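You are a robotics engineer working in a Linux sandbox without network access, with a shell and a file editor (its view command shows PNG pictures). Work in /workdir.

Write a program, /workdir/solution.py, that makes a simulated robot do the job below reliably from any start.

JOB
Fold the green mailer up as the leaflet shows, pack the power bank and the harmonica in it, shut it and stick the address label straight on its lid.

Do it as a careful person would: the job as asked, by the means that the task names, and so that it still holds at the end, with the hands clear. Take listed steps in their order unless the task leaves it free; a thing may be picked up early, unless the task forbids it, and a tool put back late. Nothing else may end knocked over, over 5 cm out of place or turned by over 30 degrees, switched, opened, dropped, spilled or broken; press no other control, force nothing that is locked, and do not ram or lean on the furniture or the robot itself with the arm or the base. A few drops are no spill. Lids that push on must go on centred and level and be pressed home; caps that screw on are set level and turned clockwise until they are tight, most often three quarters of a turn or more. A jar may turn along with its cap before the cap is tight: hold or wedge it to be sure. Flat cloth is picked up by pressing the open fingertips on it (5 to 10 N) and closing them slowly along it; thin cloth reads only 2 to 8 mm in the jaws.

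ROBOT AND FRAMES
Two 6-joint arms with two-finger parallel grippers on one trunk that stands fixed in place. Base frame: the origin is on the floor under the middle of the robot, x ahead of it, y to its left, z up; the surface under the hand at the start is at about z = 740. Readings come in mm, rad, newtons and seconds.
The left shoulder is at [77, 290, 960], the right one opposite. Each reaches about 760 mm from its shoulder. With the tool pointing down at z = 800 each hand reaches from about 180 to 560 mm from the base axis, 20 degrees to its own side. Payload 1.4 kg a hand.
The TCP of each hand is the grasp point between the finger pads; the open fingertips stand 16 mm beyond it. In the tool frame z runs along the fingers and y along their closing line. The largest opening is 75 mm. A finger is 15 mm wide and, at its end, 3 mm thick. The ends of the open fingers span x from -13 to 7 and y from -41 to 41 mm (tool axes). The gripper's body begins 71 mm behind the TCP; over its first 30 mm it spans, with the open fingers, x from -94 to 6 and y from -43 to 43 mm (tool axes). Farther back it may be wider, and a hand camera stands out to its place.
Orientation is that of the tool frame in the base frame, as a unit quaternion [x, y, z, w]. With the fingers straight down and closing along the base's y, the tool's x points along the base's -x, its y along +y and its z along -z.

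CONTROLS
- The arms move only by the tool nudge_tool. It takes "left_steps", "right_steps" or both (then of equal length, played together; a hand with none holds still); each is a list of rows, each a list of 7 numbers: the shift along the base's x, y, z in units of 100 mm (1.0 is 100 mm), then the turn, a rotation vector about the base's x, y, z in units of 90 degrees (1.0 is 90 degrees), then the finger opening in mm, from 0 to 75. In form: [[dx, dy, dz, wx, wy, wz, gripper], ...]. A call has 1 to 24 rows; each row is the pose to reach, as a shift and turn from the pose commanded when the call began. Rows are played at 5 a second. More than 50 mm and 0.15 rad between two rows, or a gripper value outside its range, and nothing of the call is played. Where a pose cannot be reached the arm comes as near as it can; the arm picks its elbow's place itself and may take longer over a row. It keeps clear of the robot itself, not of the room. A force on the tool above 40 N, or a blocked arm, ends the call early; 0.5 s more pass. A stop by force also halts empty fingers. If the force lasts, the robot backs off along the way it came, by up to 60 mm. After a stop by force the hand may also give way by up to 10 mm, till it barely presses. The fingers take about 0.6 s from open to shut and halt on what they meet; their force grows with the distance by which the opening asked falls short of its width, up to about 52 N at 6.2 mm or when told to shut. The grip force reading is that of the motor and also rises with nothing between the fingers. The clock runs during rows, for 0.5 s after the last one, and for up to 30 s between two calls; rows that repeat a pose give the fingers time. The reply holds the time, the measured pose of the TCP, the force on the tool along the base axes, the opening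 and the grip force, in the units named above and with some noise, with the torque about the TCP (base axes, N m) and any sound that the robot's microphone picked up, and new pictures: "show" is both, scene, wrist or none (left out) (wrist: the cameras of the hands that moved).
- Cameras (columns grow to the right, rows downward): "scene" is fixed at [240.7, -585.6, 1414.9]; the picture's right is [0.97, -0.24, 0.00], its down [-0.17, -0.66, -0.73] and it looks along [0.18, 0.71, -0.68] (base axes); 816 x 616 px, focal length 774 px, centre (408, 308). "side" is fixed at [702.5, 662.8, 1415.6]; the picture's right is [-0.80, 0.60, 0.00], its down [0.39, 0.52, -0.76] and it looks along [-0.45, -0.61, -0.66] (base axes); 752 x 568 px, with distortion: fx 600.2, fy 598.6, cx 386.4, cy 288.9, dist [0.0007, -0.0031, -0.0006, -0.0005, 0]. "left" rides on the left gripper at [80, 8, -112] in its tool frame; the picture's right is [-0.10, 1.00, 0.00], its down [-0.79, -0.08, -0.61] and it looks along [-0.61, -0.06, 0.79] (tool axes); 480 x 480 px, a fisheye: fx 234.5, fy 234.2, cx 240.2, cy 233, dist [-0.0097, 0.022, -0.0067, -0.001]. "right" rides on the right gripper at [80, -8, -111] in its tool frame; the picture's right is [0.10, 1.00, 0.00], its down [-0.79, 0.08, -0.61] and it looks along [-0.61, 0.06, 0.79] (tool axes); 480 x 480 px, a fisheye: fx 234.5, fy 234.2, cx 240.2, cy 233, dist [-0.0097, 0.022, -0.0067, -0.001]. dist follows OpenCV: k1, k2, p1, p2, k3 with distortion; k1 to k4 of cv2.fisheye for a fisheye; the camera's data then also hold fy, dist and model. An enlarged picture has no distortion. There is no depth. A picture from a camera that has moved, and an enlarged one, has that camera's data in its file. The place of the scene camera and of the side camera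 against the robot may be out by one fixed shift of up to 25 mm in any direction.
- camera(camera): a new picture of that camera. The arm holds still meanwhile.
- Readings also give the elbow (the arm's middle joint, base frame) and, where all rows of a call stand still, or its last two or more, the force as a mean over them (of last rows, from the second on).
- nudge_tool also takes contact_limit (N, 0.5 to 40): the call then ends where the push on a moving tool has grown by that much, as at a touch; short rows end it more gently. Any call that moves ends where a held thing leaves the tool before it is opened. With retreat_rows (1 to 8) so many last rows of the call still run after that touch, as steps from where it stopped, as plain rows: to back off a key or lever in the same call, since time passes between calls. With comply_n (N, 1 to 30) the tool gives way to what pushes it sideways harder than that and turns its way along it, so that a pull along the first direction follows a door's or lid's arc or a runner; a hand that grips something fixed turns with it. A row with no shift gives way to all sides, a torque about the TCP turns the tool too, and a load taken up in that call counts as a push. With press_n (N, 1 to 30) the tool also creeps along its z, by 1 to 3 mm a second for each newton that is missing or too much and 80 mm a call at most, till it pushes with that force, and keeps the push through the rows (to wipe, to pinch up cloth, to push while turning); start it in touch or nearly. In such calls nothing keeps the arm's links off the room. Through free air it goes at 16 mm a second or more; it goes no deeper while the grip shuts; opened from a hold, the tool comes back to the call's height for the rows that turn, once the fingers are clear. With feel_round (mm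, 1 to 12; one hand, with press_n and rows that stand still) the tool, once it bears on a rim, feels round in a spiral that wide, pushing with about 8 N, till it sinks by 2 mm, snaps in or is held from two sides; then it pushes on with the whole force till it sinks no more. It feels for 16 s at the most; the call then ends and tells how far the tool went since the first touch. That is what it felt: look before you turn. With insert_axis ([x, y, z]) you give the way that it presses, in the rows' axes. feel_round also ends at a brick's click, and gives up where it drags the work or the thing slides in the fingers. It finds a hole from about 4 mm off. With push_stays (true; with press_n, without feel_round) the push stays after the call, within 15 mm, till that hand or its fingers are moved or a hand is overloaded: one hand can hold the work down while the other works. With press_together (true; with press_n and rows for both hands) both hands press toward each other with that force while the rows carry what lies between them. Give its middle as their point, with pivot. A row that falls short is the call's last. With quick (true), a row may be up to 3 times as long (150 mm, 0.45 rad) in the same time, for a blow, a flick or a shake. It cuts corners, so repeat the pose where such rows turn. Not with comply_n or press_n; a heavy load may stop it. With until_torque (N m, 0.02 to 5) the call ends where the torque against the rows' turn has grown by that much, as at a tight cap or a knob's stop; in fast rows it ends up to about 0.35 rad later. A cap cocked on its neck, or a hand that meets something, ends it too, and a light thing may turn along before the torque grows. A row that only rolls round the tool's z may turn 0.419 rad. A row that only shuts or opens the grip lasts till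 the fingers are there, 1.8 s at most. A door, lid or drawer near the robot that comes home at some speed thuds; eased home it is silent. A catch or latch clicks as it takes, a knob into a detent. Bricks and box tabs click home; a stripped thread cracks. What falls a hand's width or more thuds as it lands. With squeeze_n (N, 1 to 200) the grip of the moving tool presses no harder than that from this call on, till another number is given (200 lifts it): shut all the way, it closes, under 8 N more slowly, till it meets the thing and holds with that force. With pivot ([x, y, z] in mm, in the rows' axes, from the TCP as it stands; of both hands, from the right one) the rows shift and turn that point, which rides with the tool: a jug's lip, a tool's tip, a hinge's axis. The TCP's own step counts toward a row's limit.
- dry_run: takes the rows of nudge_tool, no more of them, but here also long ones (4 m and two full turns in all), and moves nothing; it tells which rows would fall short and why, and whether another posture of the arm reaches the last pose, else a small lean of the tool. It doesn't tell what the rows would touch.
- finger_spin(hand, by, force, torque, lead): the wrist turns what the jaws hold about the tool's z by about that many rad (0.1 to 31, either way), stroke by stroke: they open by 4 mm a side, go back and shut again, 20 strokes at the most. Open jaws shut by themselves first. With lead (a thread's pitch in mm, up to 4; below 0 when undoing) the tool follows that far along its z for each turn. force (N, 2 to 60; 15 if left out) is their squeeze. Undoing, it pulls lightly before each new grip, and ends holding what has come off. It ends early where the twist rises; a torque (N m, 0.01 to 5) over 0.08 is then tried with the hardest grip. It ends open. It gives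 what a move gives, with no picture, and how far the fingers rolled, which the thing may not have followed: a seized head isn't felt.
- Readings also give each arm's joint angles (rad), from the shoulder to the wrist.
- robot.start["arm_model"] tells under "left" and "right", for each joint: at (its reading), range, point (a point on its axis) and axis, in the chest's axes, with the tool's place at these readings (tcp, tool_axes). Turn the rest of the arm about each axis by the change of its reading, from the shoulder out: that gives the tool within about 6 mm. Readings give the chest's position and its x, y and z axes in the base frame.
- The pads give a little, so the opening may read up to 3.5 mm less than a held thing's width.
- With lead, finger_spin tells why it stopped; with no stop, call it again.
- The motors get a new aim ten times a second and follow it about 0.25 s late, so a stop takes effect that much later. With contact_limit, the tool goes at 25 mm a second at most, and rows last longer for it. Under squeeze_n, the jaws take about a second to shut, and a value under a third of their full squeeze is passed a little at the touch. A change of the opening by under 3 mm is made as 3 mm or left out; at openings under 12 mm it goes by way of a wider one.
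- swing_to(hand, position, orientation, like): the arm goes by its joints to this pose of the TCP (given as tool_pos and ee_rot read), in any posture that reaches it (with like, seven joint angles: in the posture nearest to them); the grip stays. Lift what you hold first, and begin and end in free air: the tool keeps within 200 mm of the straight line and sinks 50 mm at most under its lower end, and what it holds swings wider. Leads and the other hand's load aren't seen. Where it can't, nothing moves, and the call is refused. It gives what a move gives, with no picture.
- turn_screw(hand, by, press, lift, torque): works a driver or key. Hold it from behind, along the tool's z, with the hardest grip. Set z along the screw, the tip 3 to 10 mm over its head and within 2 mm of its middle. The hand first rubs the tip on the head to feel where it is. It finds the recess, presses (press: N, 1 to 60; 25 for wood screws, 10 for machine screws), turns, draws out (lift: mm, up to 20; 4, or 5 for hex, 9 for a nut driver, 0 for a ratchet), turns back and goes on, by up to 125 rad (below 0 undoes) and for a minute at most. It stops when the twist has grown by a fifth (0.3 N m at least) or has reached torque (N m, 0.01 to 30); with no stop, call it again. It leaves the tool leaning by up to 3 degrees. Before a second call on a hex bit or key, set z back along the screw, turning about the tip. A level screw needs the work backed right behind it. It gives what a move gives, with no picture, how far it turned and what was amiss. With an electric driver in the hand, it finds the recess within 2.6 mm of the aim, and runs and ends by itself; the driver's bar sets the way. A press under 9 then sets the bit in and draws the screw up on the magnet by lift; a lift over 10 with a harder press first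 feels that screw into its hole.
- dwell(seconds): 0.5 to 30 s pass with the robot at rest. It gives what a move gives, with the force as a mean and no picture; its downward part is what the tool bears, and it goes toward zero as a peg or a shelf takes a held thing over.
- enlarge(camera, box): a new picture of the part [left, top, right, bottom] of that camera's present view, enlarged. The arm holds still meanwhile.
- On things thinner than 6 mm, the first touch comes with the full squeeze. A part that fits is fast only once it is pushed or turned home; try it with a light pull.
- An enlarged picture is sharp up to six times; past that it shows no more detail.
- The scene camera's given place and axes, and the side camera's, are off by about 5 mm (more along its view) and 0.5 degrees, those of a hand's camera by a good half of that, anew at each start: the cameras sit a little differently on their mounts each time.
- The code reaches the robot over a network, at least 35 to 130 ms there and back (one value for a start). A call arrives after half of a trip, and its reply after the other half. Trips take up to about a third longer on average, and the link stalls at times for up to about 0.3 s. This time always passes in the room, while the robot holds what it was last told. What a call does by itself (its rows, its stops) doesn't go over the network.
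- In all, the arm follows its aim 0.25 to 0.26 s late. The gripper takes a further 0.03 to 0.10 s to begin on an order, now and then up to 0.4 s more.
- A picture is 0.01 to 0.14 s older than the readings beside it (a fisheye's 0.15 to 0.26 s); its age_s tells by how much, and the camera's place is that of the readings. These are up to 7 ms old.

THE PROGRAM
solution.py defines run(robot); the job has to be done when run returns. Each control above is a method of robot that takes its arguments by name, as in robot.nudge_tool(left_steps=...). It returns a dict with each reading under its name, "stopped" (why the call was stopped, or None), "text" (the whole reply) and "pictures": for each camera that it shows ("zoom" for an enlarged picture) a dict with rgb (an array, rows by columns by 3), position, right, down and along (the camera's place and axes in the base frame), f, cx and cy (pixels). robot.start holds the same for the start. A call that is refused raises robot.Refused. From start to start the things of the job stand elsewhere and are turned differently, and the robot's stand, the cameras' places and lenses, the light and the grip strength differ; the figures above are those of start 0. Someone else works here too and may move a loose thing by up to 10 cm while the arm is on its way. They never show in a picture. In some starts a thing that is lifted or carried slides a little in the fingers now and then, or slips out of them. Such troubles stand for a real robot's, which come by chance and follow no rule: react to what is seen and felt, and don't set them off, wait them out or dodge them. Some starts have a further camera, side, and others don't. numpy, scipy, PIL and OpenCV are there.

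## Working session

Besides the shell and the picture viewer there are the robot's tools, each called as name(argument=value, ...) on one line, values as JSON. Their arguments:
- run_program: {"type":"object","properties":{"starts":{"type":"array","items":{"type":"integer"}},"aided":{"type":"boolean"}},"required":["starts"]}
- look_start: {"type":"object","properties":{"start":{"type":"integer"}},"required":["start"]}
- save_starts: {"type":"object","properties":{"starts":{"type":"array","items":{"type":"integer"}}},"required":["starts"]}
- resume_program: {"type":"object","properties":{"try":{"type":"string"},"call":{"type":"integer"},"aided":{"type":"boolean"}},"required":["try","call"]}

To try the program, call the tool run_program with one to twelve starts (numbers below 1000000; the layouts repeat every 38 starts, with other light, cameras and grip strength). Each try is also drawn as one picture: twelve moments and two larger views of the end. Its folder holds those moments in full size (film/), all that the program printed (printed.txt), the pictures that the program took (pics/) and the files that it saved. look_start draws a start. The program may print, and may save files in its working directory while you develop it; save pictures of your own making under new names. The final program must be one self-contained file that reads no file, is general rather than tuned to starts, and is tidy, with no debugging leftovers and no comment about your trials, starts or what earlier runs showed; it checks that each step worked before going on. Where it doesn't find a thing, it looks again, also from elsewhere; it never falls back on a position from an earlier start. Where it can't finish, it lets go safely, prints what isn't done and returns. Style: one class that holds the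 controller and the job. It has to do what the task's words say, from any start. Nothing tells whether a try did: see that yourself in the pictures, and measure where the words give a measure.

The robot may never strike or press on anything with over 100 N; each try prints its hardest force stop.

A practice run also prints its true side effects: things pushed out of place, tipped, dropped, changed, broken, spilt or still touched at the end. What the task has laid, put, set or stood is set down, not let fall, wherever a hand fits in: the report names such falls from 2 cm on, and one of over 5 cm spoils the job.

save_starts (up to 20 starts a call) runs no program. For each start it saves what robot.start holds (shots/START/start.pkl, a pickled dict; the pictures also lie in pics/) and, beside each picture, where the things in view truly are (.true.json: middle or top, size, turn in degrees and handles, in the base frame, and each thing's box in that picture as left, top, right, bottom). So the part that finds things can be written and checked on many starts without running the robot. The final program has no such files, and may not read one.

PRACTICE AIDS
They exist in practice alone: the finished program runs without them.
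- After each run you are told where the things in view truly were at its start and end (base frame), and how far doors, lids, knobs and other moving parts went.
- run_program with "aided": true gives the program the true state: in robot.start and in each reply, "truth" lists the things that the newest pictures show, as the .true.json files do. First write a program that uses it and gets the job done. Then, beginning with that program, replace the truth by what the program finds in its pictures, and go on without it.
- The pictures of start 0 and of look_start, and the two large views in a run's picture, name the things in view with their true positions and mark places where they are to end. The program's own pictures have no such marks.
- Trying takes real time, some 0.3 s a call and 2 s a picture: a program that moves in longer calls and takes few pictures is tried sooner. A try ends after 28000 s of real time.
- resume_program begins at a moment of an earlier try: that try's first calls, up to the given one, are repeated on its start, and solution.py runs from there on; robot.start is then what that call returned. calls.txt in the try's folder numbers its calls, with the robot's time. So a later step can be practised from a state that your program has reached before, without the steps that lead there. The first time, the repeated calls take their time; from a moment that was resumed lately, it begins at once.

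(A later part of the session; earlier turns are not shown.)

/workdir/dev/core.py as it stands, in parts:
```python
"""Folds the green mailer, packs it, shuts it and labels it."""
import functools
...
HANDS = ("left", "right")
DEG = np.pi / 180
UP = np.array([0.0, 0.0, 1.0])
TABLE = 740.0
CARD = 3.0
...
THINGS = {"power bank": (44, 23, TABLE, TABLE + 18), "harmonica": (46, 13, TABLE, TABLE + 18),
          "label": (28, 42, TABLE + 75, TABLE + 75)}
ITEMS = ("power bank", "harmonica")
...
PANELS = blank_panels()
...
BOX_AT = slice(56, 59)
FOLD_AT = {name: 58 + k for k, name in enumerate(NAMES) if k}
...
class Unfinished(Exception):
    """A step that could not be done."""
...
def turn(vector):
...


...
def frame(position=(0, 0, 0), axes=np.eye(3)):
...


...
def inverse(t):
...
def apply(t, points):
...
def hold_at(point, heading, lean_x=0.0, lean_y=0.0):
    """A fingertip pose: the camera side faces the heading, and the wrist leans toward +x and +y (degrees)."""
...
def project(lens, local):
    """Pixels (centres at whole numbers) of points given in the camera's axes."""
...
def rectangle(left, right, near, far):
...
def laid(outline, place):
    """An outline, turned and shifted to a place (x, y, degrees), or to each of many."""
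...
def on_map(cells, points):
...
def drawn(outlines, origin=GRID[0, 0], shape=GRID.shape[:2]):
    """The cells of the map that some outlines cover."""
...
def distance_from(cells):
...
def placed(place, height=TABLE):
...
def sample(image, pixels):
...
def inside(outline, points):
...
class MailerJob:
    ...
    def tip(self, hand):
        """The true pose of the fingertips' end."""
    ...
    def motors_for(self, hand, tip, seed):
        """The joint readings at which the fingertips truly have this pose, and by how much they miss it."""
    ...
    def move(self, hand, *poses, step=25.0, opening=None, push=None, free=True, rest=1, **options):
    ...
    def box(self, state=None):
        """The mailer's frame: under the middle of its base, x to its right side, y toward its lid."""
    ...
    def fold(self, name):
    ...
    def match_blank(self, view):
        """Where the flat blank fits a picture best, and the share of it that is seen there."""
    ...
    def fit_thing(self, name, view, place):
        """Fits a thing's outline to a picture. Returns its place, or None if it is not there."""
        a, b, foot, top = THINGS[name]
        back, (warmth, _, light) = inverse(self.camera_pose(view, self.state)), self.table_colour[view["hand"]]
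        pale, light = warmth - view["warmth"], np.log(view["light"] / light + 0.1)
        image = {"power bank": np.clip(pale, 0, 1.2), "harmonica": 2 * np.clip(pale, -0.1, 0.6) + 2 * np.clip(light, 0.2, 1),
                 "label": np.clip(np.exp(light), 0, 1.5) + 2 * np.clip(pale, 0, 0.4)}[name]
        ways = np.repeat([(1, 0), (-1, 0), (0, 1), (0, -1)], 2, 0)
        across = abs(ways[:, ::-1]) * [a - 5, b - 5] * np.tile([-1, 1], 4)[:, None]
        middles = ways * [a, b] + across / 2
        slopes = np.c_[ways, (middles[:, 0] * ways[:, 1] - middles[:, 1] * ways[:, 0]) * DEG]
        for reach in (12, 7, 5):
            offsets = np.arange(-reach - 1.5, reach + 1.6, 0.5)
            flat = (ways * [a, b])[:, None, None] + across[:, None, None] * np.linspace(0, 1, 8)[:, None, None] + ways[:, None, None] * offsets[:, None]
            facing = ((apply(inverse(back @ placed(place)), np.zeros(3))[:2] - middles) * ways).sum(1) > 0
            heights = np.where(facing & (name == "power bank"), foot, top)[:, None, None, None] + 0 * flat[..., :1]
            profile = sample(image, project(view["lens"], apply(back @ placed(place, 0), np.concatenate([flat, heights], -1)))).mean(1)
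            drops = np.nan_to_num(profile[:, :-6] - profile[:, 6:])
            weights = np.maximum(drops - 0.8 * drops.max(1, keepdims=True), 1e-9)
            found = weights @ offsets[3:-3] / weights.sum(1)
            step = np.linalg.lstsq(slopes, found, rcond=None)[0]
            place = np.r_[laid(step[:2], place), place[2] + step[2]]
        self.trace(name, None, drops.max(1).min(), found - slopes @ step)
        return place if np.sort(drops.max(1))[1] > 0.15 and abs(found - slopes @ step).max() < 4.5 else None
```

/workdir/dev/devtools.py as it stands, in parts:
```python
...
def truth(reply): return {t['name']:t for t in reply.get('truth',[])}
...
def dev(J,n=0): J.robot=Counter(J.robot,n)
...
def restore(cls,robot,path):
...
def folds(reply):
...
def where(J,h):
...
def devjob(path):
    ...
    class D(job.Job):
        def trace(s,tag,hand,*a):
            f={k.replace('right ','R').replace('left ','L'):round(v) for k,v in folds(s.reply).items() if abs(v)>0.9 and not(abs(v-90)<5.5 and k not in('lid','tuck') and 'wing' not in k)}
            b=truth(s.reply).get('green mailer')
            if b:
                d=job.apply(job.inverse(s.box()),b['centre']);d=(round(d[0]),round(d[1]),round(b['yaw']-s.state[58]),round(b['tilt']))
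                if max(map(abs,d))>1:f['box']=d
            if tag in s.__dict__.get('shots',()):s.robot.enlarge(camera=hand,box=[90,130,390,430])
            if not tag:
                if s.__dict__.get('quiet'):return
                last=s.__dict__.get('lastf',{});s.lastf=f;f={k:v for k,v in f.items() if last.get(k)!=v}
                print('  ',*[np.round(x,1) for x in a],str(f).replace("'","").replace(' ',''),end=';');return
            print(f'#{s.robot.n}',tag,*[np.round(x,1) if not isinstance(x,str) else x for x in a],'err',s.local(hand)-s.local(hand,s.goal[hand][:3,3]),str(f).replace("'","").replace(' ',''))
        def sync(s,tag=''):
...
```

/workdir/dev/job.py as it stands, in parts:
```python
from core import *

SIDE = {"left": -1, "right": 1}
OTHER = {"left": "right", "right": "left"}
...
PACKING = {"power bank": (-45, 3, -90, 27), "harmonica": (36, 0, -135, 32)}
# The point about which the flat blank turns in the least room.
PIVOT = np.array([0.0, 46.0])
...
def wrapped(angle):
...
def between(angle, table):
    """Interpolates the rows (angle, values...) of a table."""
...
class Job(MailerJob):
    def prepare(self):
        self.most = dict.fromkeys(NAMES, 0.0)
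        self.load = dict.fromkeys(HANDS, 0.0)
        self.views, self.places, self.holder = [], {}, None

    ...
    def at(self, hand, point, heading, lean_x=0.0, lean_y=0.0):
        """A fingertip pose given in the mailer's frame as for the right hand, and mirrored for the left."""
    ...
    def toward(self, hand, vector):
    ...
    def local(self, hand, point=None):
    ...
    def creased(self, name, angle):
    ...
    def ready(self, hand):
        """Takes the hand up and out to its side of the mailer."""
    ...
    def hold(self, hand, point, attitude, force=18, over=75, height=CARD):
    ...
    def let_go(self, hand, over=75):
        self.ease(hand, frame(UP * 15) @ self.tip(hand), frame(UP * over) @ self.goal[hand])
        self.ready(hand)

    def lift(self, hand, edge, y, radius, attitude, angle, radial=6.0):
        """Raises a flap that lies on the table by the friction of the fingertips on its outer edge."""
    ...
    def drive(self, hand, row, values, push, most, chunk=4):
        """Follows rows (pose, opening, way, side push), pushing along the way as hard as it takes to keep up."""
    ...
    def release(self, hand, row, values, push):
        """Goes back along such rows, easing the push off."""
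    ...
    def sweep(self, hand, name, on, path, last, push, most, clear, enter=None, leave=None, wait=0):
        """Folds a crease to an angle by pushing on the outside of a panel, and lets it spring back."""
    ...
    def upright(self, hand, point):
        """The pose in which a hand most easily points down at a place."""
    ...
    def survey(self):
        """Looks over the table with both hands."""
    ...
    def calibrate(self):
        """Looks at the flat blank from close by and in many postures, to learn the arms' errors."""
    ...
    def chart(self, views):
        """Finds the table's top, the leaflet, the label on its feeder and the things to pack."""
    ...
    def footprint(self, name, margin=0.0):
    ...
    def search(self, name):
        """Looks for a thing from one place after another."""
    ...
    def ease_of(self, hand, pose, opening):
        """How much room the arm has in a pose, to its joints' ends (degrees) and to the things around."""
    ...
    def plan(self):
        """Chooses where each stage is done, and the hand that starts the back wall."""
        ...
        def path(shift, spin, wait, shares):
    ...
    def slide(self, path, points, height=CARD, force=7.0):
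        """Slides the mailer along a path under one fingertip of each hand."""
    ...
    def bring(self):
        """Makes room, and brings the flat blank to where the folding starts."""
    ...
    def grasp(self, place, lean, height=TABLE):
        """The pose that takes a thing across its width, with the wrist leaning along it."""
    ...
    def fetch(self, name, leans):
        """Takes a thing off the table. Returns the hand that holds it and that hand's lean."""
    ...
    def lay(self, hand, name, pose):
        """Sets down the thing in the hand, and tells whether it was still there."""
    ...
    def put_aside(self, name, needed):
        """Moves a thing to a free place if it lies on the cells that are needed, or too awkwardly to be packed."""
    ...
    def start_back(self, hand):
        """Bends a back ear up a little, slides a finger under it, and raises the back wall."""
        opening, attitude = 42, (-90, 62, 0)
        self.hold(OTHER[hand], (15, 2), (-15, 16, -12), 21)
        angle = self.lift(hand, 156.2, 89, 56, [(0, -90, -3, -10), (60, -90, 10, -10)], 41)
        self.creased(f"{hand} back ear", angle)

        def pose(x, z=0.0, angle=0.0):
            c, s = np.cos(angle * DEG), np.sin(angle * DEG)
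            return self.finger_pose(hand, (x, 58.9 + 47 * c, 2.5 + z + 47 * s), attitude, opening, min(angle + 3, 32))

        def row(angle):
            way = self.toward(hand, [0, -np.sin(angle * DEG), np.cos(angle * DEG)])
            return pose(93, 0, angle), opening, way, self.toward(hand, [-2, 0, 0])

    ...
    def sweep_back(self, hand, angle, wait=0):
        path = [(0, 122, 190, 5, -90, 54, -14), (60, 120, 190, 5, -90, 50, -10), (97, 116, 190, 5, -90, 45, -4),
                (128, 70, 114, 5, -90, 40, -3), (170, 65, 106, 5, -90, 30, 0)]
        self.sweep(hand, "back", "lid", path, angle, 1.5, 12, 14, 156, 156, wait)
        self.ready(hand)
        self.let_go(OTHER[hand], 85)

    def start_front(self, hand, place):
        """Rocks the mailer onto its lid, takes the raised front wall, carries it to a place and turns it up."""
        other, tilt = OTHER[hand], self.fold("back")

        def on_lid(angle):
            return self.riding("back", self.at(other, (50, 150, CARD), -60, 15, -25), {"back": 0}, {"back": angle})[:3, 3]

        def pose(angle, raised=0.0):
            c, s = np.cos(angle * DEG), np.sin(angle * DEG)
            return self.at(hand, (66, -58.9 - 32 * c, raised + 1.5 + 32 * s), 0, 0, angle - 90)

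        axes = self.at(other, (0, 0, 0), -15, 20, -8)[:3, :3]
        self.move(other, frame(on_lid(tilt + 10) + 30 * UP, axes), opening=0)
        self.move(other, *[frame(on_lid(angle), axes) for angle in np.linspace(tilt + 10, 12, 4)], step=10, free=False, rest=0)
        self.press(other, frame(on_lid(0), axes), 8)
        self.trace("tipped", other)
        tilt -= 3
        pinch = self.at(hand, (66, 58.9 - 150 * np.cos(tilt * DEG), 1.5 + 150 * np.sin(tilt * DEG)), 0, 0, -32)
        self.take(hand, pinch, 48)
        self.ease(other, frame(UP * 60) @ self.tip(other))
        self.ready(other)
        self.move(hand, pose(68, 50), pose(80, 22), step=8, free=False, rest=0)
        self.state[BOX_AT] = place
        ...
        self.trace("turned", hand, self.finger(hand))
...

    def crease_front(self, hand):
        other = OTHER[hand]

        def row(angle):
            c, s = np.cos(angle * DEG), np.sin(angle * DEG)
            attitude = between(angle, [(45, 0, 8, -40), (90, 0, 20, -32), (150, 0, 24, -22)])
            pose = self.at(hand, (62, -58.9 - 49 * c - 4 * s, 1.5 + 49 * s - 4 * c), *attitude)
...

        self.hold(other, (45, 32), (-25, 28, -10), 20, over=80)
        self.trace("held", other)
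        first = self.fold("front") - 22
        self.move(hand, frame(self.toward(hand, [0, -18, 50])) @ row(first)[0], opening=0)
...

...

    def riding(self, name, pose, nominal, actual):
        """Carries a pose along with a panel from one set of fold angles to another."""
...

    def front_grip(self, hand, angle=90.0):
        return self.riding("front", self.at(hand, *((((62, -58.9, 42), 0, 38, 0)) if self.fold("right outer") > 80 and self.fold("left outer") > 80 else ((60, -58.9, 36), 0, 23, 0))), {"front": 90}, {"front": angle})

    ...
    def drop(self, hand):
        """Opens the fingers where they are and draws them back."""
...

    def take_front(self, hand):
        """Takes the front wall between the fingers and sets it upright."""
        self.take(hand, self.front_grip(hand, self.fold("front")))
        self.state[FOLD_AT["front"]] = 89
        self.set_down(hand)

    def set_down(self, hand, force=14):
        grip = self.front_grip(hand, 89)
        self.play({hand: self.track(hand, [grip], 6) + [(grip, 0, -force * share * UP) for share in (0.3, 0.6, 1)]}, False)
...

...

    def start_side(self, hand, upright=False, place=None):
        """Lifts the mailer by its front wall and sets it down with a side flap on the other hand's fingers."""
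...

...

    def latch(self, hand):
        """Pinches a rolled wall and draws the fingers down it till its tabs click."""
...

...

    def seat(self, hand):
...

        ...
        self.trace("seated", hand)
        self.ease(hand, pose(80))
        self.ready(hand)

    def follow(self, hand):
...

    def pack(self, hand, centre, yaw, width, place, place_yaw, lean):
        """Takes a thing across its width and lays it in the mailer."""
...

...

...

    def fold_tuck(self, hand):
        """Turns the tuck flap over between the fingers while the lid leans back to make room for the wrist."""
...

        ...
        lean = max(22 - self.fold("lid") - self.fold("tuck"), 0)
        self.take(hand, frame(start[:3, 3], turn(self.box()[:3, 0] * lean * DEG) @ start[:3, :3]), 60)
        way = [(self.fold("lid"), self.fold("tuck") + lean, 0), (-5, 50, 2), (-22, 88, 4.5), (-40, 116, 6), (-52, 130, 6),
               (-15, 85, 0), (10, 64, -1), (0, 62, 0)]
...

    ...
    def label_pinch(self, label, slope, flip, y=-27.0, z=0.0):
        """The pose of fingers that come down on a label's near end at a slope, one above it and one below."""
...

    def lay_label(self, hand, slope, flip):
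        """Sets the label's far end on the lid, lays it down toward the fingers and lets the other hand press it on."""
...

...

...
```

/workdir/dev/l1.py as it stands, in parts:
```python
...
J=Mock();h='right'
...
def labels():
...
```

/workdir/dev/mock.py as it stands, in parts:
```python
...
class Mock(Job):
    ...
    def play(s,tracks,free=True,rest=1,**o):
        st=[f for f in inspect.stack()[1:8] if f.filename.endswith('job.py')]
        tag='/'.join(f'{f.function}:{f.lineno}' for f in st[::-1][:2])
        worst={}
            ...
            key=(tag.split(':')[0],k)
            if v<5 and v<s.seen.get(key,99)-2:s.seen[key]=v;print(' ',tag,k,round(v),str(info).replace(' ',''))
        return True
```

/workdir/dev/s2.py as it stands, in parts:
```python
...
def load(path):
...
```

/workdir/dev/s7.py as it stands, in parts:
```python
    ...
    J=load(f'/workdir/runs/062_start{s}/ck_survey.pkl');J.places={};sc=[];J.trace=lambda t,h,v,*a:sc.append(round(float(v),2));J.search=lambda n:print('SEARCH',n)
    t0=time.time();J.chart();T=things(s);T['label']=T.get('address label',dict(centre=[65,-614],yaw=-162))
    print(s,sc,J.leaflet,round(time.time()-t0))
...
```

View /workdir/view/a.png

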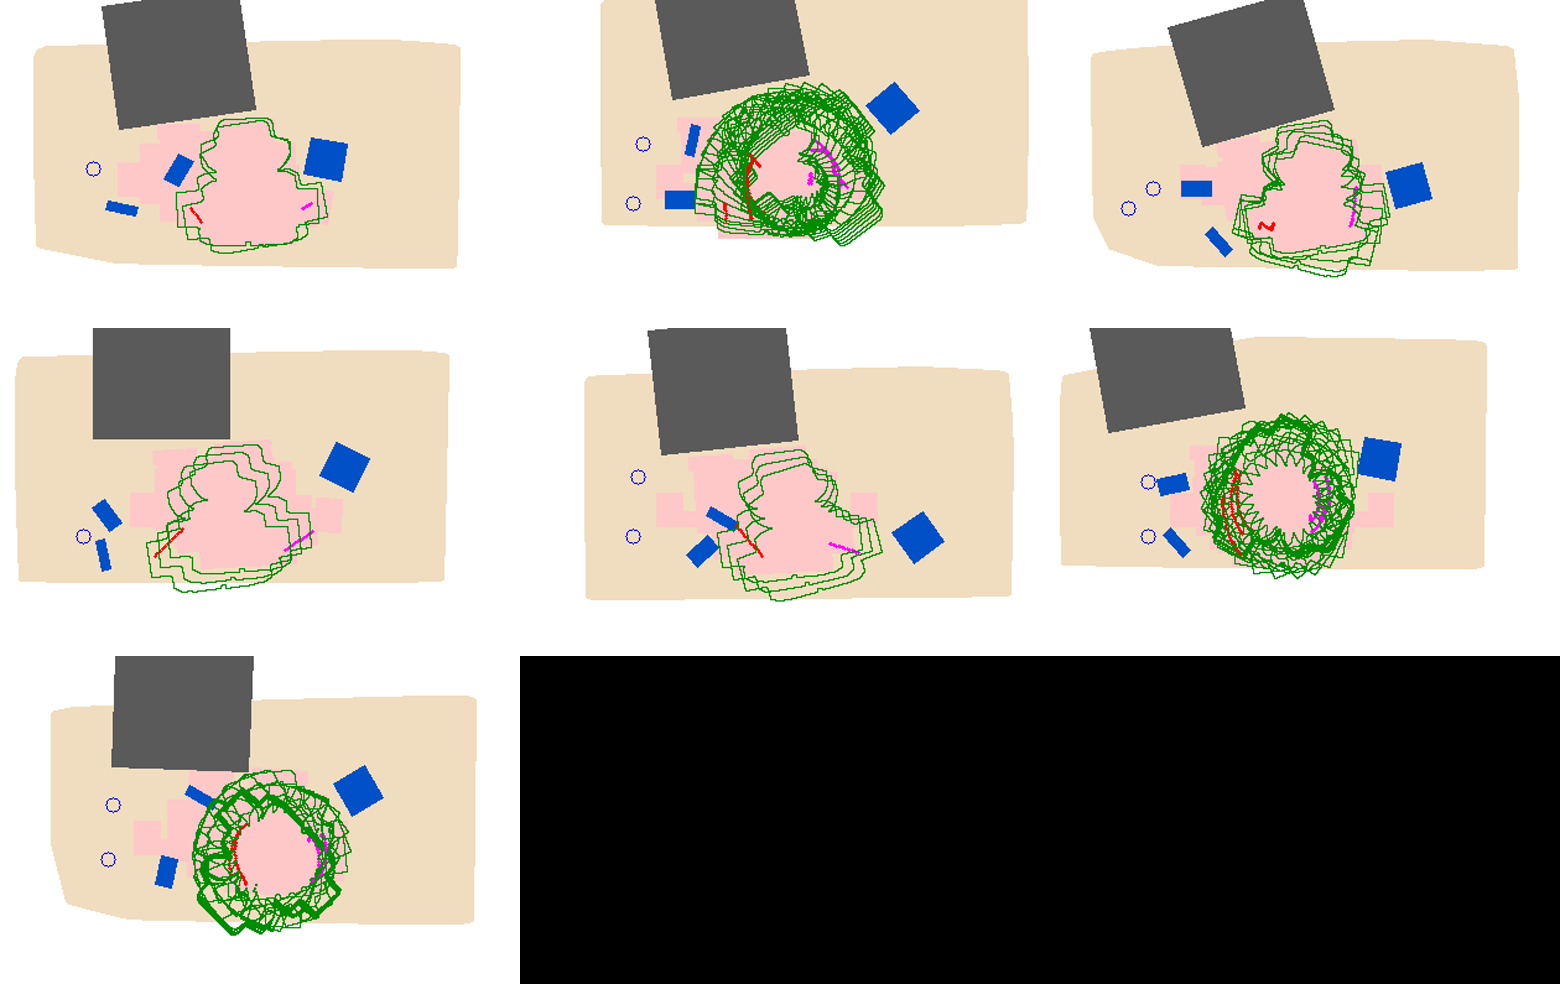

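```bash
cd /workdir/dev; cat > l3.py <<'E'
from l1 import *
Ls=labels();J.joints['right']=J.motors_for('right',hold_at([350,-300,900],180),J.joints['right'])[0]
def pick(L,b,f):
    p=J.label_pinch(L,b,f);return min(J.ease_of('right',q,38) for q in(p@frame([0,0,-40]),p,frame(L[:3,:3]@[0,29,62])@p))
for s,(x,y,yaw) in sorted(Ls.items()):
    L=placed([x,y,yaw],815)
    print(s,round(x),round(y),round(yaw),*[[round(pick(L,b,f)) for b in(35,50,60,70)] for f in(0,1)],end=' | ' if s%2 else '\n')
print()
for f in(0,1):
  for b in(50,62):
    print('flip',f,'slope',b)
    for y in(-150,-75,0,75,150):
        print('  ',y,*[[round(min(J.ease_of('right',J.label_pinch(placed([x,y,yaw],798.6)@frame([20,0,0]),b,f,yy,z),12) for yy,z in((0,90),(-24,16)))) for yaw in(-100,-90,-80,-70,-60,-50)] for x in(390,450)])
E
python3 l3.py | sed 's/, /,/g'
```

```text
[[-148.0  173.0]
 [ -88.0  118.0]
 [   2.0  175.0]
 [ -88.0   88.0]
 [   2.0  178.0]
 [-118.0  118.0]]
0 443 -248 -102 [18,31,41,50] [3,8,9,10]
1 491 -417 -82 [6,4,4,5] [33,46,57,44] | 2 345 -424 -111 [-5,5,16,26] [-14,-2,14,28]
3 539 -350 -64 [0,-1,-2,-1] [44,57,51,36] | 4 610 -425 -59 [-5,-8,-9,-9] [39,40,11,-2]
5 440 -437 -59 [-13,-15,-14,-13] [33,49,45,36] | 6 389 -367 -118 [3,19,28,38] [-3,8,14,15]
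7 461 -427 -117 [16,31,43,44] [9,23,23,23] | 8 567 -286 -95 [34,39,39,39] [26,25,25,25]
9 475 -526 -71 [-9,-12,-12,-11] [35,51,40,28] | 10 415 -309 -53 [-21,-8,-7,-5] [31,40,46,46]
11 417 -278 -69 [-1,11,12,13] [11,24,34,43] | 12 498 -347 -93 [15,30,30,30] [17,32,37,37]
13 366 -397 -73 [-8,-6,-4,-3] [-12,30,36,43] | 14 553 -331 -99 [30,38,38,38] [27,27,27,27]
15 439 -323 -72 [3,6,6,8] [19,31,41,50] | 16 550 -247 -59 [6,3,3,3] [45,57,54,37]
17 563 -273 -89 [31,34,35,35] [30,30,30,30] | 19 656 -240 -111 [52,53,20,-8] [5,2,2,2] | 20 391 -357 -71 [-3,-1,0,1] [6,29,36,43]
21 627 -462 -102 [27,27,27,23] [34,35,36,16] | 22 523 -353 -76 [10,8,8,9] [35,49,55,43]
23 406 -373 -94 [-2,11,23,26] [2,17,28,39] | 24 511 -294 -115 [37,49,58,43] [3,2,2,2]
25 631 -493 -63 [-6,-9,-10,-10] [39,3,-9,-19] | 26 488 -223 -106 [34,46,56,44] [2,2,2,2]
27 623 -291 -71 [14,12,11,11] [45,49,47,23] | 28 607 -338 -122 [50,59,43,21] [3,2,1,2]
29 359 -351 -85 [-6,2,12,18] [-9,13,21,30] | 30 470 -540 -63 [-14,-18,-18,-17] [33,39,30,21]
31 286 -507 -55 [-175,-47,-32,-29] [-41,-12,4,14] | 32 541 -286 -98 [30,42,43,43] [23,22,22,22]
33 524 -374 -64 [-2,-4,-4,-3] [42,55,50,36] | 34 477 -400 -110 [16,31,41,41] [11,26,26,26]
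35 494 -435 -77 [1,-1,-1,0] [42,54,55,40] | 36 612 -290 -61 [3,2,1,2] [50,59,43,19]
37 517 -400 -107 [24,37,38,38] [21,28,28,28] | 
flip 0 slope 50
   -150 [34,27,22,18,16,12] [44,38,33,30,21,9]
   -75 [51,42,35,30,26,25] [55,51,45,40,30,19]
   0 [50,54,52,45,40,33] [51,57,58,48,38,28]
   75 [36,49,56,59,49,39] [35,48,59,54,43,34]
   150 [9,30,45,56,53,43] [-2,11,42,54,48,38]
flip 0 slope 62
   -150 [43,37,33,30,25,12] [54,49,43,32,20,8]
   -75 [48,51,46,42,36,25] [47,53,52,41,30,19]
   0 [38,46,52,55,44,33] [36,44,50,49,38,28]
   75 [24,34,42,48,50,39] [17,29,38,45,44,34]
   150 [-2,8,24,34,41,44] [-10,-4,15,23,34,39]
flip 1 slope 50
   -150 [-1,8,15,17,22,28] [1,12,24,31,36,43]
   -75 [-7,-1,8,21,25,30] [-4,2,13,25,35,44]
   0 [-12,-6,1,10,22,33] [-9,-2,4,16,27,37]
   75 [-16,-9,-3,2,14,25] [-12,-6,0,8,19,30]
   150 [-18,-12,-6,0,8,19] [-15,-9,-3,2,13,24]
flip 1 slope 62
   -150 [-1,8,22,29,34,39] [1,12,24,36,46,54]
   -75 [-7,-1,8,21,33,42] [-5,2,13,25,36,46]
   0 [-13,-6,1,10,22,34] [-9,-3,3,15,27,38]
   75 [-17,-10,-4,2,14,26] [-14,-7,-1,7,19,30]
   150 [-20,-13,-7,-1,7,19] [-17,-10,-4,2,13,24]
```

```bash
cd /workdir/dev; python3 - <<'E'
s=open('core.py').read()
s=s.replace('''            profile = sample(image, project(view["lens"], apply(back @ placed(place, 0), np.concatenate([flat, heights], -1)))).mean(1)
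            drops = np.nan_to_num(profile[:, :-6] - profile[:, 6:])
''','''            profiles = sample(image, project(view["lens"], apply(back @ placed(place, 0), np.concatenate([flat, heights], -1))))
            seen = np.isfinite(profiles).all(2, keepdims=True)
            profile = np.where(seen, profiles, 0).sum(1) / np.maximum(seen.sum(1), 1)
            drops = profile[:, :-6] - profile[:, 6:]
            good = drops.max(1) > 0.15
''').replace('''            step = np.linalg.lstsq(slopes, found, rcond=None)[0]
''','''            if good.sum() < 6:
                return None
            step = np.linalg.lstsq(slopes[good], found[good], rcond=None)[0]
''').replace('''        return place if np.sort(drops.max(1))[1] > 0.15 and abs(found - slopes @ step).max() < 4.5 else None''','''        return place if abs(found - slopes @ step)[good].max() < 4.5 else None''').replace('''2 * np.clip(pale, 0, 0.4)}[name]
''','''2 * np.clip(pale, 0, 0.4)}[name]
        image = np.where(view["masked"] & (view["light"] < 80), np.nan, image)
''')
open('core.py','w').write(s)

s=open('job.py').read()
def cut(s,a,b,new=''):
    i=s.index(a);j=s.index(b,i);return s[:i]+new+s[j:]
s=s.replace('''# The point about which''','''# Where a fingertip pins the mailer down, as for the right hand: the point and the hand's attitude.
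PINS = {"middle": ((15, 2), (-15, 16, -12)), "base": ((45, 32), (-25, 28, -10)), "flap": ((195, 0), (-90, 20, -10))}
# The point about which''')
s=s.replace("self.views, self.places, self.holder = [], {}, None","self.views, self.places, self.holder, self.latched = [], {}, (None, None), set()")
s=s.replace('''        self.hold(OTHER[hand], (15, 2), (-15, 16, -12), 21)
''','')
s=s.replace('''        self.sweep(hand, "back", "lid", path, angle, 1.5, 12, 14, 156, 156, wait)
        self.ready(hand)
        self.let_go(OTHER[hand], 85)
''','''        self.sweep(hand, "back", "lid", path, angle, 1.5, 12, 14, 156, 156, wait)
''')
s=s.replace('''        self.take(hand, pinch, 48)
        self.ease(other, frame(UP * 60) @ self.tip(other))
        self.ready(other)
''','''        taken = self.take(hand, pinch, 48)
        if not taken:
            self.drop(hand)
        self.ease(other, frame(UP * 60) @ self.tip(other))
        self.ready(other)
        if not taken:
            return
''')
s=s.replace('''        other = OTHER[hand]

        def row(angle):
            c, s = np.cos(angle * DEG), np.sin(angle * DEG)
            attitude = between(angle, [(45, 0, 8''','''        def row(angle):
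            c, s = np.cos(angle * DEG), np.sin(angle * DEG)
            attitude = between(angle, [(45, 0, 8''')
s=s.replace('''        self.hold(other, (45, 32), (-25, 28, -10), 20, over=80)
        self.trace("held", other)
''','')
s=cut(s,'''        self.ready(hand)
        self.let_go(other, 80)
''','    def riding(','''
    def crease_ear(self, hand, wall):
        paths = {"back": [(-20, 140, 75, 9, -90, 46, 2), (10, 140, 75, 8, -95, 44, 5), (40, 140, 75, 7, -95, 48, 0),
                          (70, 140, 75, 5, -105, 48, -16), (100, 140, 75, 5, -118, 46, -28), (125, 140, 74, 5, -130, 36, -38),
                          (150, 140, 73, 5, -138, 28, -42), (168, 140, 73, 5, -130, 18, -48)],
                 "front": [(-20, 140, -75, 12, -138, -8, -28), (10, 140, -75, 8, -140, -2, -32), (40, 140, -75, 5, -135, 12, -32),
                           (70, 140, -75, 5, -135, 26, -30), (100, 140, -75, 5, -135, 36, -22), (125, 140, -74, 5, -138, 36, -10),
                           (150, 140, -73, 5, -148, 36, 2), (168, 140, -73, 5, -152, 30, 12)]}
        name = f"{hand} {wall} ear"
        self.sweep(hand, name, name, paths[wall], 165, 0.5, 2.5, 15, 175 if wall == "back" and self.fold(name) < 25 else None)

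''')
s=cut(s,'    def take_front(','    def set_down(','''    def take_front(self, hand):
        """Takes the front wall between the fingers and sets it upright."""
        if not self.take(hand, self.front_grip(hand, self.fold("front"))):
            raise Unfinished("the front wall is not between the fingers")
        self.state[FOLD_AT["front"]] = 89
        self.set_down(hand)

''')
s=s.replace('''        return self.riding("front", self.at(hand, *((((62, -58.9, 42), 0, 38, 0)) if self.fold("right outer") > 80 and self.fold("left outer") > 80 else ((60, -58.9, 36), 0, 23, 0))), {"front": 90}, {"front": angle})''','''        pose = self.at(hand, (62, -58.9, 42), 0, 38) if self.boxed else self.at(hand, (60, -58.9, 36), 0, 23)
        return self.riding("front", pose, {"front": 90}, {"front": angle})''').replace("(None, None), set()","(None, None), set()\n        self.boxed, self.done = False, []")
s=cut(s,'    def start_side(','    def latch(','''    def carry(self, place, height):
        """Lifts the mailer by its front wall and takes it to a place."""
        hand = self.holder[0]
        self.ease(hand, frame(UP * height) @ self.front_grip(hand, 89), step=8)
        self.state[BOX_AT] = place
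        self.move(hand, frame(UP * height) @ self.front_grip(hand, 89), step=10, free=False)
        self.trace("box up", hand)

    def start_side(self, hand):
        """Sets the mailer down with a side flap on the free hand's fingers, and raises that flap."""
        other, row = OTHER[hand], functools.partial(self.side_row, hand)
        self.carry(self.sites[hand], 40)
        under = row(0)[0]
        outside = frame(self.toward(hand, [30, 0, 0])) @ under
        self.move(hand, frame(UP * 60) @ outside, opening=0)
        self.move(hand, outside, step=12)
        self.settle(hand, 2)
        self.move(hand, under, step=10)
        self.trace("under", hand)
        self.set_down(other)
        self.follow(other)
        self.trace("box down", other)
        push, _ = self.drive(hand, row, np.arange(6, 71, 4), 1.0, 6)
        self.creased(f"{hand} outer", 58)
        self.release(hand, row, np.arange(62, 16, -9), push)
        self.move(hand, row(16, 50)[0], frame(UP * 70) @ row(16, 50)[0], step=15, free=False)

    def roll_side(self, hand):
        """Rolls a raised side over the ears and latches it."""
        row, first = functools.partial(self.side_row, hand), max(self.fold(f"{hand} outer") - 12, 8)
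        self.move(hand, frame(UP * 70) @ row(first, 50)[0], row(first, 50)[0], opening=0)
        self.move(hand, row(first)[0], step=12, rest=0)
        self.drive(hand, row, np.arange(first, 262, 5), 1.0, 6)
        self.trace("rolled", hand)
        for part in ("outer", "top", "inner"):
            self.state[FOLD_AT[f"{hand} {part}"]] = 90
        self.latch(hand)

''')
s=s.replace('''        self.ease(hand, pose(80))
        self.ready(hand)
''','''        self.ease(hand, pose(80))
''')
s=cut(s,'    def pack(','    def fold_tuck(','''    def pack(self, name):
        """Lays a thing in the mailer."""
        x, y, heading, lean = PACKING[name]
        self.put_aside(name, drawn([laid(rectangle(-130, 130, -90, 110), self.state[BOX_AT])]))
        hand, _ = self.fetch(name, [lean])
        pose = self.grasp(self.box() and [*laid(np.array([x, y]), self.state[BOX_AT]), 0], lean) if False else None
        pose = self.grasp([*laid(np.array([x, y]), self.state[BOX_AT]), self.state[58] - 90 - SIDE[hand] * (heading + 90)], lean, TABLE + CARD + 1)

        def beside(out, front, up):
            return frame(self.toward(hand, [out - SIDE[hand] * x if out else 0, -front, up])) @ pose

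        self.move(hand, frame(UP * 30) @ self.goal[hand], beside(200, 25, 80), step=20, free=False)
        if self.holds(hand, name):
            self.move(hand, beside(130, 25, 80), beside(0, 20, 75), beside(0, 0, 68), step=20, free=False)
        if self.holds(hand, name):
            self.settle(hand, 2)
            if self.lay(hand, name, pose):
                self.places[name] = np.r_[pose[:2, 3], np.arctan2(pose[1, 0], pose[0, 0]) / DEG]
            self.move(hand, beside(0, 10, 75), step=12, rest=0)
        self.move(hand, beside(150, 30, 100))
        self.ready(hand)
        if not self.packed(name):
            self.search(name)

    def packed(self, name):
        return inside(laid(rectangle(-90, 90, -55, 55), self.state[BOX_AT]), self.places[name][:2])

'''.replace("        pose = self.grasp(self.box() and [*laid(np.array([x, y]), self.state[BOX_AT]), 0], lean) if False else None\n",""))
s=s.replace('''        self.take(hand, frame(start[:3, 3], turn(self.box()[:3, 0] * lean * DEG) @ start[:3, :3]), 60)
''','''        if not self.take(hand, frame(start[:3, 3], turn(self.box()[:3, 0] * lean * DEG) @ start[:3, :3]), 60):
            return self.drop(hand)
''')
s=s.replace('''    def lay_label(self, hand, slope, flip):''','''    def label_grip(self, hand):
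        """The easiest way to take the label: the fingers' slope, and which of them is on top."""
        label, feeder = placed(self.places["label"], THINGS["label"][3]), self.obstacles.pop("feeder")

        def ease(slope, flip):
            pinch = self.label_pinch(label, slope, flip)
            poses = pinch @ frame([0, 0, -40]), pinch, frame(label[:3, :3] @ [0, 29, 62]) @ pinch
            return min(12, *(self.ease_of(hand, pose, 38) for pose in poses)) - abs(slope - 50) / 3 - 7 * flip

        best = max(((slope, flip) for slope in (38, 44, 50, 56, 62, 70) for flip in (0, 1)), key=lambda grip: ease(*grip))
        self.obstacles["feeder"] = feeder
        return best

    def turn_for_label(self, hand, flip):
        """Slides the shut mailer, if need be, to where the hand can lay the label on it."""
        def ease(place):
            lid = placed(place, TABLE + 58.6) @ frame([20, 0, 0])
            return min(self.ease_of(hand, self.label_pinch(lid, 50, flip, y, z), 12) for y, z in ((0, 90), (-24, 16)))

        room = distance_from(self.behind | drawn([self.footprint("label")]))
        for _ in range(3):
            here = self.state[BOX_AT].copy()
            if ease(here) > 3:
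                return
            places = sorted((here + [x, y, yaw] for x in (0, 30) for y in (-80, -40, 0, 40) for yaw in range(-20, 41, 5)),
                            key=lambda place: np.linalg.norm((place - here) * [1, 1, 3]))
            goal = next((place for place in places if on_map(room, laid(rectangle(-105, 105, -60, 60), place)).min() > 90
                         and ease(place) > 11), None)
            if goal is None:
                return
            self.slide(np.linspace(here, goal, 16), {key: np.array([SIDE[key] * 80.0, 5]) for key in HANDS}, 58.6, 11)
            for key in HANDS:
                self.move(key, frame(UP * 40) @ self.goal[key])
                self.ready(key)
            self.see()

    def take_label(self, hand, slope, flip):
        """Pinches the label's free end and peels the label off its feeder."""
        def label():
            return placed(self.places["label"], THINGS["label"][3])

        over = self.upright(hand, apply(label(), [0, 15, 95]))
        self.move(hand, frame(UP * 20) @ over, over, opening=60, rest=2)
        if self.sight(hand, "label") is None:
            self.search("label")
        feeder = self.obstacles.pop("feeder")
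        try:
            self.move(hand, frame(UP * 25) @ self.label_pinch(label(), slope, flip, z=1) @ frame([0, 0, -60]), opening=38, rest=2)
            self.sight(hand, "label")
            pinch = self.label_pinch(label(), slope, flip, z=1)
            self.move(hand, pinch @ frame([0, 0, -30]), step=12)
            self.settle(hand)
            self.move(hand, pinch @ frame([0, 0, 1]), step=8)
            self.settle(hand)
            self.trace("at label", hand)
            self.play({hand: [(pinch @ frame([0, 0, z]), opening, None)
                              for z, opening in ((1, 30), (1, 24), (0, 16), (-2, 8), (-3, 0), (-3, 0), (-3, 0))]}, False)
            self.trace("label pinched", hand, self.reply[f"{hand}_opening"])
            self.move(hand, frame(label()[:3, :3] @ [0, 29, 62]) @ pinch @ frame([0, 0, -3]), step=4, free=False)
            self.move(hand, frame(UP * 35) @ self.goal[hand], free=False)
            self.trace("label peeled", hand, self.reply[f"{hand}_opening"])
        finally:
            self.obstacles["feeder"] = feeder

    def stick_label(self, hand):
        slope, flip = self.label_grip(hand)
        self.trace("label grip", None, slope, flip)
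        self.turn_for_label(hand, flip)
        self.take_label(hand, slope, flip)
        self.lay_label(hand, 50, flip)
        self.labelled = True

    def lay_label(self, hand, slope, flip):''')
s+='''
    # ---- the job

    def see(self):
        """Looks at the mailer with each free hand."""
        raise NotImplementedError

    def steady(self, hand=None, how=None):
        """Has a hand pin the mailer down or hold its front wall, or neither."""
        if (hand, how) == self.holder:
            return
        before, self.holder = self.holder, (None, None)
        if before[1] == "front":
            self.drop(before[0])
            self.ready(before[0])
        elif before[0]:
            self.let_go(before[0], 85)
        if before[0]:
            self.see()
        if how == "front":
            self.take_front(hand)
        elif hand:
            self.hold(hand, *PINS[how], 20, over=80)
        self.holder = hand, how
        if hand:
            self.see()

    def back_off(self):
        """Lets go and takes both hands away."""
        self.holder = None, None
        for hand in HANDS:
            for action in (self.drop, lambda hand: self.move(hand, frame(UP * 40) @ self.goal[hand]), self.ready):
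                with contextlib.suppress(Unfinished):
                    action(hand)

    def attempt(self, what, done, action, *arguments, holder=(None, None)):
        """Does a step, and does it again if a look shows that it didn't work."""
        for _ in range(3):
            if done():
                break
            self.trace("STEP", None, what)
            try:
                self.steady(*holder)
                action(*arguments)
                for hand in HANDS:
                    if hand != self.holder[0]:
                        self.ready(hand)
            except Unfinished as trouble:
                self.trace("TROUBLE", None, str(trouble))
                self.back_off()
            self.see()
        if not done():
            raise Unfinished(f"could not {what}")

    def beyond(self, name, angle):
        return lambda: self.fold(name) > angle

    def fold_walls(self):
        hand = self.first
        self.see()
        self.attempt("lift the back wall", self.beyond("back", 8), self.start_back, hand, holder=(OTHER[hand], "middle"))
        self.attempt("raise the back wall", self.beyond("back", 34), self.sweep_back, hand, 95, holder=(OTHER[hand], "middle"))
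        self.attempt("raise the front wall", self.beyond("front", 35), self.start_front, "right", self.sites["walls"])
        self.attempt("crease the front wall", self.beyond("front", 76), self.crease_front, "right", holder=("left", "base"))
        self.attempt("crease the back wall", self.beyond("back", 70), self.sweep_back, "right", 162, 5, holder=("left", "flap"))
        for hand in HANDS[::-1]:
            for wall in ("back", "front"):
                self.attempt(f"turn the {hand} {wall} ear in", self.beyond(f"{hand} {wall} ear", 70), self.crease_ear, hand, wall,
                             holder=(OTHER[hand], "front"))

    def fold_sides(self):
        for hand in HANDS:
            holder = OTHER[hand], "front"
            self.attempt(f"flatten the {hand} wing", lambda: self.fold(f"{hand} wing") < 6, self.straighten_wing, hand, holder=holder)
            self.attempt(f"raise the {hand} side", self.beyond(f"{hand} outer", 14), self.start_side, hand, holder=holder)
            self.attempt("set the back wall upright", self.beyond("back", 80), self.raise_back, hand, holder=holder)
            self.attempt(f"latch the {hand} side", lambda: min(self.fold(f"{hand} {part}") for part in ("outer", "top", "inner")) > 77,
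                         self.roll_side, hand, holder=holder)
        if np.linalg.norm((self.sites["lid"] - self.state[BOX_AT]) * [1, 1, 5]) > 40:
            self.carry(self.sites["lid"], 8)
            self.set_down("left")
            self.follow("left")
        self.steady()
        self.boxed = True

    def pack_things(self):
        for name in ITEMS:
            self.attempt(f"pack the {name}", lambda: self.packed(name), self.pack, name)

    def close_lid(self):
        for hand in HANDS:
            self.attempt(f"fold the {hand} wing", self.beyond(f"{hand} wing", 76), self.fold_wing, hand, holder=(OTHER[hand], "front"))
        self.attempt("fold the tuck flap", self.beyond("tuck", 48), self.fold_tuck, "right", holder=("left", "front"))
        self.attempt("crease the lid", self.beyond("lid", 20), self.crease_lid, "right")
        self.attempt("shut the lid", self.beyond("lid", 85), self.shut, "right")

    def label_lid(self):
        self.labelled = False
        self.attempt("stick the label on", lambda: self.labelled, self.stick_label, "right")

    def find_room(self):
        self.survey()
        self.plan()
        self.bring()
        self.calibrate()

    def run(self):
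        stages = [("placing the flat mailer", self.find_room), ("folding its front and back", self.fold_walls),
                  ("folding its sides", self.fold_sides), ("packing", self.pack_things), ("shutting the lid", self.close_lid),
                  ("labelling", self.label_lid)]
        for k, (_, stage) in enumerate(stages):
            try:
                stage()
            except Unfinished as trouble:
                self.back_off()
                print(f"Stopped: {trouble}. Not done: {', '.join(name for name, _ in stages[k:])}.")
                return
        print("The mailer is folded, packed, shut and labelled.")
'''
s=s.replace("from core import *\n","from core import *\nimport contextlib\n")
open('job.py','w').write(s)
E
cat > devrun.py <<'E'
import pickle,traceback,os
import job
from job import *
from devtools import *
KEEP=('hand','grip','lens','rgb','read','joints','way')
def slim(v):return {k:v[k] for k in KEEP}
def brief(f):return str({k.replace('right ','R').replace('left ','L'):round(v) for k,v in f.items() if abs(v)>1.4 and not(abs(v-90)<5.5 and k not in('lid','tuck') and 'wing' not in k)}).replace("'","").replace(' ','')
def true_box(reply):
    T=truth(reply);b=T.get('green mailer');A=[]
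    for t in T.values():
        if 'pivot' in t:
            k=list(folds({'truth':[t]}))[0]
            if PANELS[k][0]=='base':A.append((PANELS[k][1][:2],t['pivot'][:2]))
    if b:A.append(([0,0],b['centre'][:2]))
    if len(A)<2:return np.r_[b['centre'][:2],b['yaw']] if b else None
    a=np.array([x for x,_ in A],float);c=np.array([x for _,x in A],float);am,cm=a.mean(0),c.mean(0);a-=am;c-=cm
    y=np.degrees(np.arctan2((a[:,0]*c[:,1]-a[:,1]*c[:,0]).sum(),(a*c).sum()))
    if b:y=b['yaw']+np.clip(wrapped(y-b['yaw']),-.5,.5);return np.r_[b['centre'][:2],y]
    return np.r_[cm-laid(am,[0,0,y]),y]
class D(Job):
    mode='sync';stop=None
    def log(s,*a):
        with open('log.txt','a') as f:print(*a,file=f)
    def trace(s,tag,hand,*a):
        if not isinstance(s.robot,Counter):return
        a=[x if isinstance(x,(str,list,tuple)) else np.round(x,2 if np.ndim(x)==0 else 1) for x in a]
        if tag=='STEP':
            s.step=a[0];s.save()
            if s.stop and s.stop in a[0]:raise SystemExit
        if hand is None:return s.log(f'#{s.robot.n} t{s.reply["t"]:.0f}',tag,*a)
        f=brief(folds(s.reply));b=truth(s.reply).get('green mailer')
        if b:
            d=apply(inverse(s.box()),b['centre']);d=(round(d[0]),round(d[1]),round(wrapped(b['yaw']-s.state[58])),round(b['tilt']))
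            if max(map(abs,d))>1:f+=f' box{d}'
        s.log(f'#{s.robot.n}' if tag else '   ',tag,*a,'err',s.local(hand)-s.local(hand,s.goal[hand][:3,3]),f)
    def save(s):
        d={k:v for k,v in s.__dict__.items() if k!='robot' and not callable(v)};d['views']=[{'hand':v['hand']} for v in s.views]
        pickle.dump((s.robot.n,d),open(f'ck_{s.robot.n}.pkl','wb'))
    def look(s,hand):
        v=Job.look(s,hand);s.reply=dict(s.reply,truth=s.robot.last.get('truth',[]));os.makedirs('v',exist_ok=True)
        s.save()
        pickle.dump(dict(slim(v),truth=s.reply['truth'],step=getattr(s,'step','')),open(f'v/{s.robot.n}.pkl','wb'));return v
    def find_blank(s,view):
        b=true_box(s.reply)
        if s.mode=='sync' and not s.views and b is not None:
            share,place=s.match_blank(view);s.state[BOX_AT]=b;s.spread[BOX_AT,BOX_AT]=np.diag([.1,.1,.01]);s.views.append(view)
            g=s.state.copy();g[BOX_AT]=[*place[:2],b[2]+wrapped(place[2]-b[2])];return s.absorb(view,(14,10,7,5,3,2.5,2.5),g)>40
        r=Job.find_blank(s,view)
        s.log('  blank',r,*([] if b is None else ['err',np.r_[(s.state[BOX_AT]-b)[:2],wrapped(s.state[58]-b[2])]]));return r
    def sight(s,hand,name):
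        r=Job.sight(s,hand,name);t=truth(s.reply).get(name.replace('label','address label'));p=s.places[name]
        s.log('  sight',name,r and round(r,1),t and np.r_[p[:2]-t['centre'][:2],wrapped(2*(p[2]-t['yaw']))/2]);return r
    def see(s):
        if s.mode!='sync':
            Job.see(s);b=true_box(s.reply);f=folds(s.reply)
            s.log(f'#{s.robot.n} see',brief(f),'ERR',None if b is None else np.r_[(s.state[BOX_AT]-b)[:2],wrapped(s.state[58]-b[2])],str({k:round(s.fold(k)-v) for k,v in f.items() if abs(s.fold(k)-v)>3.5}));return
        f={};b=None
        for h in HANDS:
            if h!=s.holder[0]:
                s.look(h);f.update(folds(s.reply));c=true_box(s.reply);b=b if c is None else c
        old=s.state[BOX_AT].copy()
        for k,v in f.items():s.state[FOLD_AT[k]]=v
        if b is not None:s.state[BOX_AT]=[*b[:2],old[2]+wrapped(b[2]-old[2])]
        s.log(f'#{s.robot.n} see',s.state[BOX_AT],'moved',s.state[BOX_AT]-old,brief(f))
def go(robot,mode='sync',stop=None,ck=None,then=None):
    if ck:J=restore(D,robot,ck)
    else:J=D(robot);J.prepare();dev(J)
    J.mode,J.stop=mode,stop
    try:
        if then:then(J)
        else:J.run()
    except SystemExit:print('stopped at',stop)
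    except Exception:J.log(traceback.format_exc());print(traceback.format_exc()[-300:])
    J.save();J.log('END',J.robot.n,J.reply['t'])
E
cat > m2.py <<'E'
# whole flow in the mock, on a real survey
from s2 import *
import sys,inspect,mock
class M(Job):
    play=mock.Mock.play;folded=mock.Mock.folded;at=mock.Mock.at;tip=mock.Mock.tip
    def settle(s,*a):pass
    def see(s):pass
    def lift(s,*a):Job.lift(s,*a);return a[5]
    def take(s,*a):Job.take(s,*a);return True
    def holds(s,*a):return True
    def look(s,h):return 0
    def find_blank(s,v):return True
    def absorb(s,*a):return 99
    def sight(s,*a):return 0
    def follow(s,h):pass
    def trace(s,t,h,*a):
        s.clicks=2
        if t in('STEP','TROUBLE'):print(t,*a) if t!='STEP' else 0;s.seen={k:v for k,v in s.seen.items()}
s=int(sys.argv[1]);J=load(f'/workdir/runs/062_start{s}/ck_survey.pkl');V=J.views;J.prepare();J.obstacles={};J.views=[v for v in V if v['fitted']];J.chart(V)
J.__class__=M;J.seen={};J.poses={};J.survey=lambda:0
class R:
    def dwell(s,**k):pass
J.robot=R();J.run()
E
sed -i "s/st\[::-1\]\[:2\]/[f for f in st[::-1] if f.function not in('run','attempt','fold_walls','fold_sides','close_lid','pack_things','label_lid','find_room','steady','stick_label')][:1]/; s/inspect.stack()\[1:8\]/inspect.stack(0)[1:12]/; s/if v<5 and/if v<-3 and not k.endswith('feeder') and/" mock.py
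time python3 m2.py 4 2>&1 | cut -c1-110 | tail -70
```

```text
  start_back:538 l:left back ear -6 ([-2,29,-45],[92,105,20])
  sweep_back:549 l:left wing -3 ([-10,-4,-28],[120,128,113])
  sweep_back:549 r:tuck -5 ([-80,-18,-182],[116,52,133])
  start_front:564 l:lid -12 ([-19,12,-62],[50,142,37])
  start_front:564 l:tuck -10 ([-53,36,-81],[50,142,37])
  start_front:564 l:left wing -6 ([-4,36,-95],[50,145,29])
  hold:94 offset -17 ('l',[45,32,3])
  crease_front:593 leaned -5 ('r',[62.0,-119.0,27.0])
  crease_front:593 r:platform -3 [62,-119,37]
  sweep_back:549 r:right wing -4 ([-4,-4,-28],[118,98,127])
  crease_ear:609 r:right wing -6 ([-52,39,-182],[62,-44,16])
  crease_ear:609 l:left wing -6 ([-52,-39,-182],[62,-44,16])
  roll_side:724 l:left outer -5 ([0,6,-36],[100,-6,25])
  roll_side:724 l:left top -4 ([-21,-4,-28],[100,-6,25])
  roll_side:724 l:left inner -5 ([0,-6,-36],[100,-6,25])
  roll_side:724 r:right outer -5 ([0,-6,-36],[100,-6,25])
  roll_side:724 r:right top -4 ([-21,4,-28],[100,-6,25])
  roll_side:724 r:right inner -5 ([0,6,-36],[100,-6,25])
  fold_wing:832 l:left wing -4 ([-27,-4,-28],[125,80,103])
  fold_wing:833 l:lid -3 ([-48,16,-54],[62,58,104])
  fold_wing:835 l:tuck -3 ([-59,16,-62],[61,60,104])
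  fold_wing:832 r:right wing -4 ([-27,4,-28],[125,80,103])
  fold_wing:833 r:lid -3 ([-48,-16,-54],[62,58,104])
  fold_wing:835 r:tuck -3 ([-59,-16,-62],[61,60,104])
  fold_tuck:810 r:lid -8 ([-11,-8,-45],[55,107,144])
  fold_tuck:810 r:tuck -4 ([-8,-6,-36],[55,96,155])
  fold_tuck:810 r:right wing -9 ([-4,12,-95],[55,107,144])
  fold_tuck:810 r:lid -12 ([-6,-12,-62],[55,120,129])
  shut:894 r:tuck -5 ([0,6,-36],[5,47,75])
  shut:900 r:tuck -10 ([-4,-10,-54],[12,-56,72])
  shut:906 r:lid -8 ([-2,-8,-45],[5,43,70])
  take_label:958 reach -8 ('r',[439,88,190])
The mailer is folded, packed, shut and labelled.
real	0m41.183s
user	0m42.162s
sys	0m0.342s
```

```bash
cd /workdir; df -h . | tail -1; python3 - <<'E'
s=open('dev/devrun.py').read()
s=s.replace('''        s.save()
        pickle.dump(dict(slim(v),truth''','''        pickle.dump(dict(slim(v),state=s.state,spread=s.spread,holder=s.holder,places=s.places,colour=getattr(s,'table_colour',0),other=(s.joints[OTHER[hand]],s.grip[OTHER[hand]]),truth''')
open('dev/devrun.py','w').write(s)
E
cat > solution.py <<'E'
import sys
sys.path.insert(0,'/workdir/dev')
import devrun
def run(robot):devrun.go(robot,'sync')
E
```

```text
/dev/vda        252G  2.5G   79G   3% /
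```

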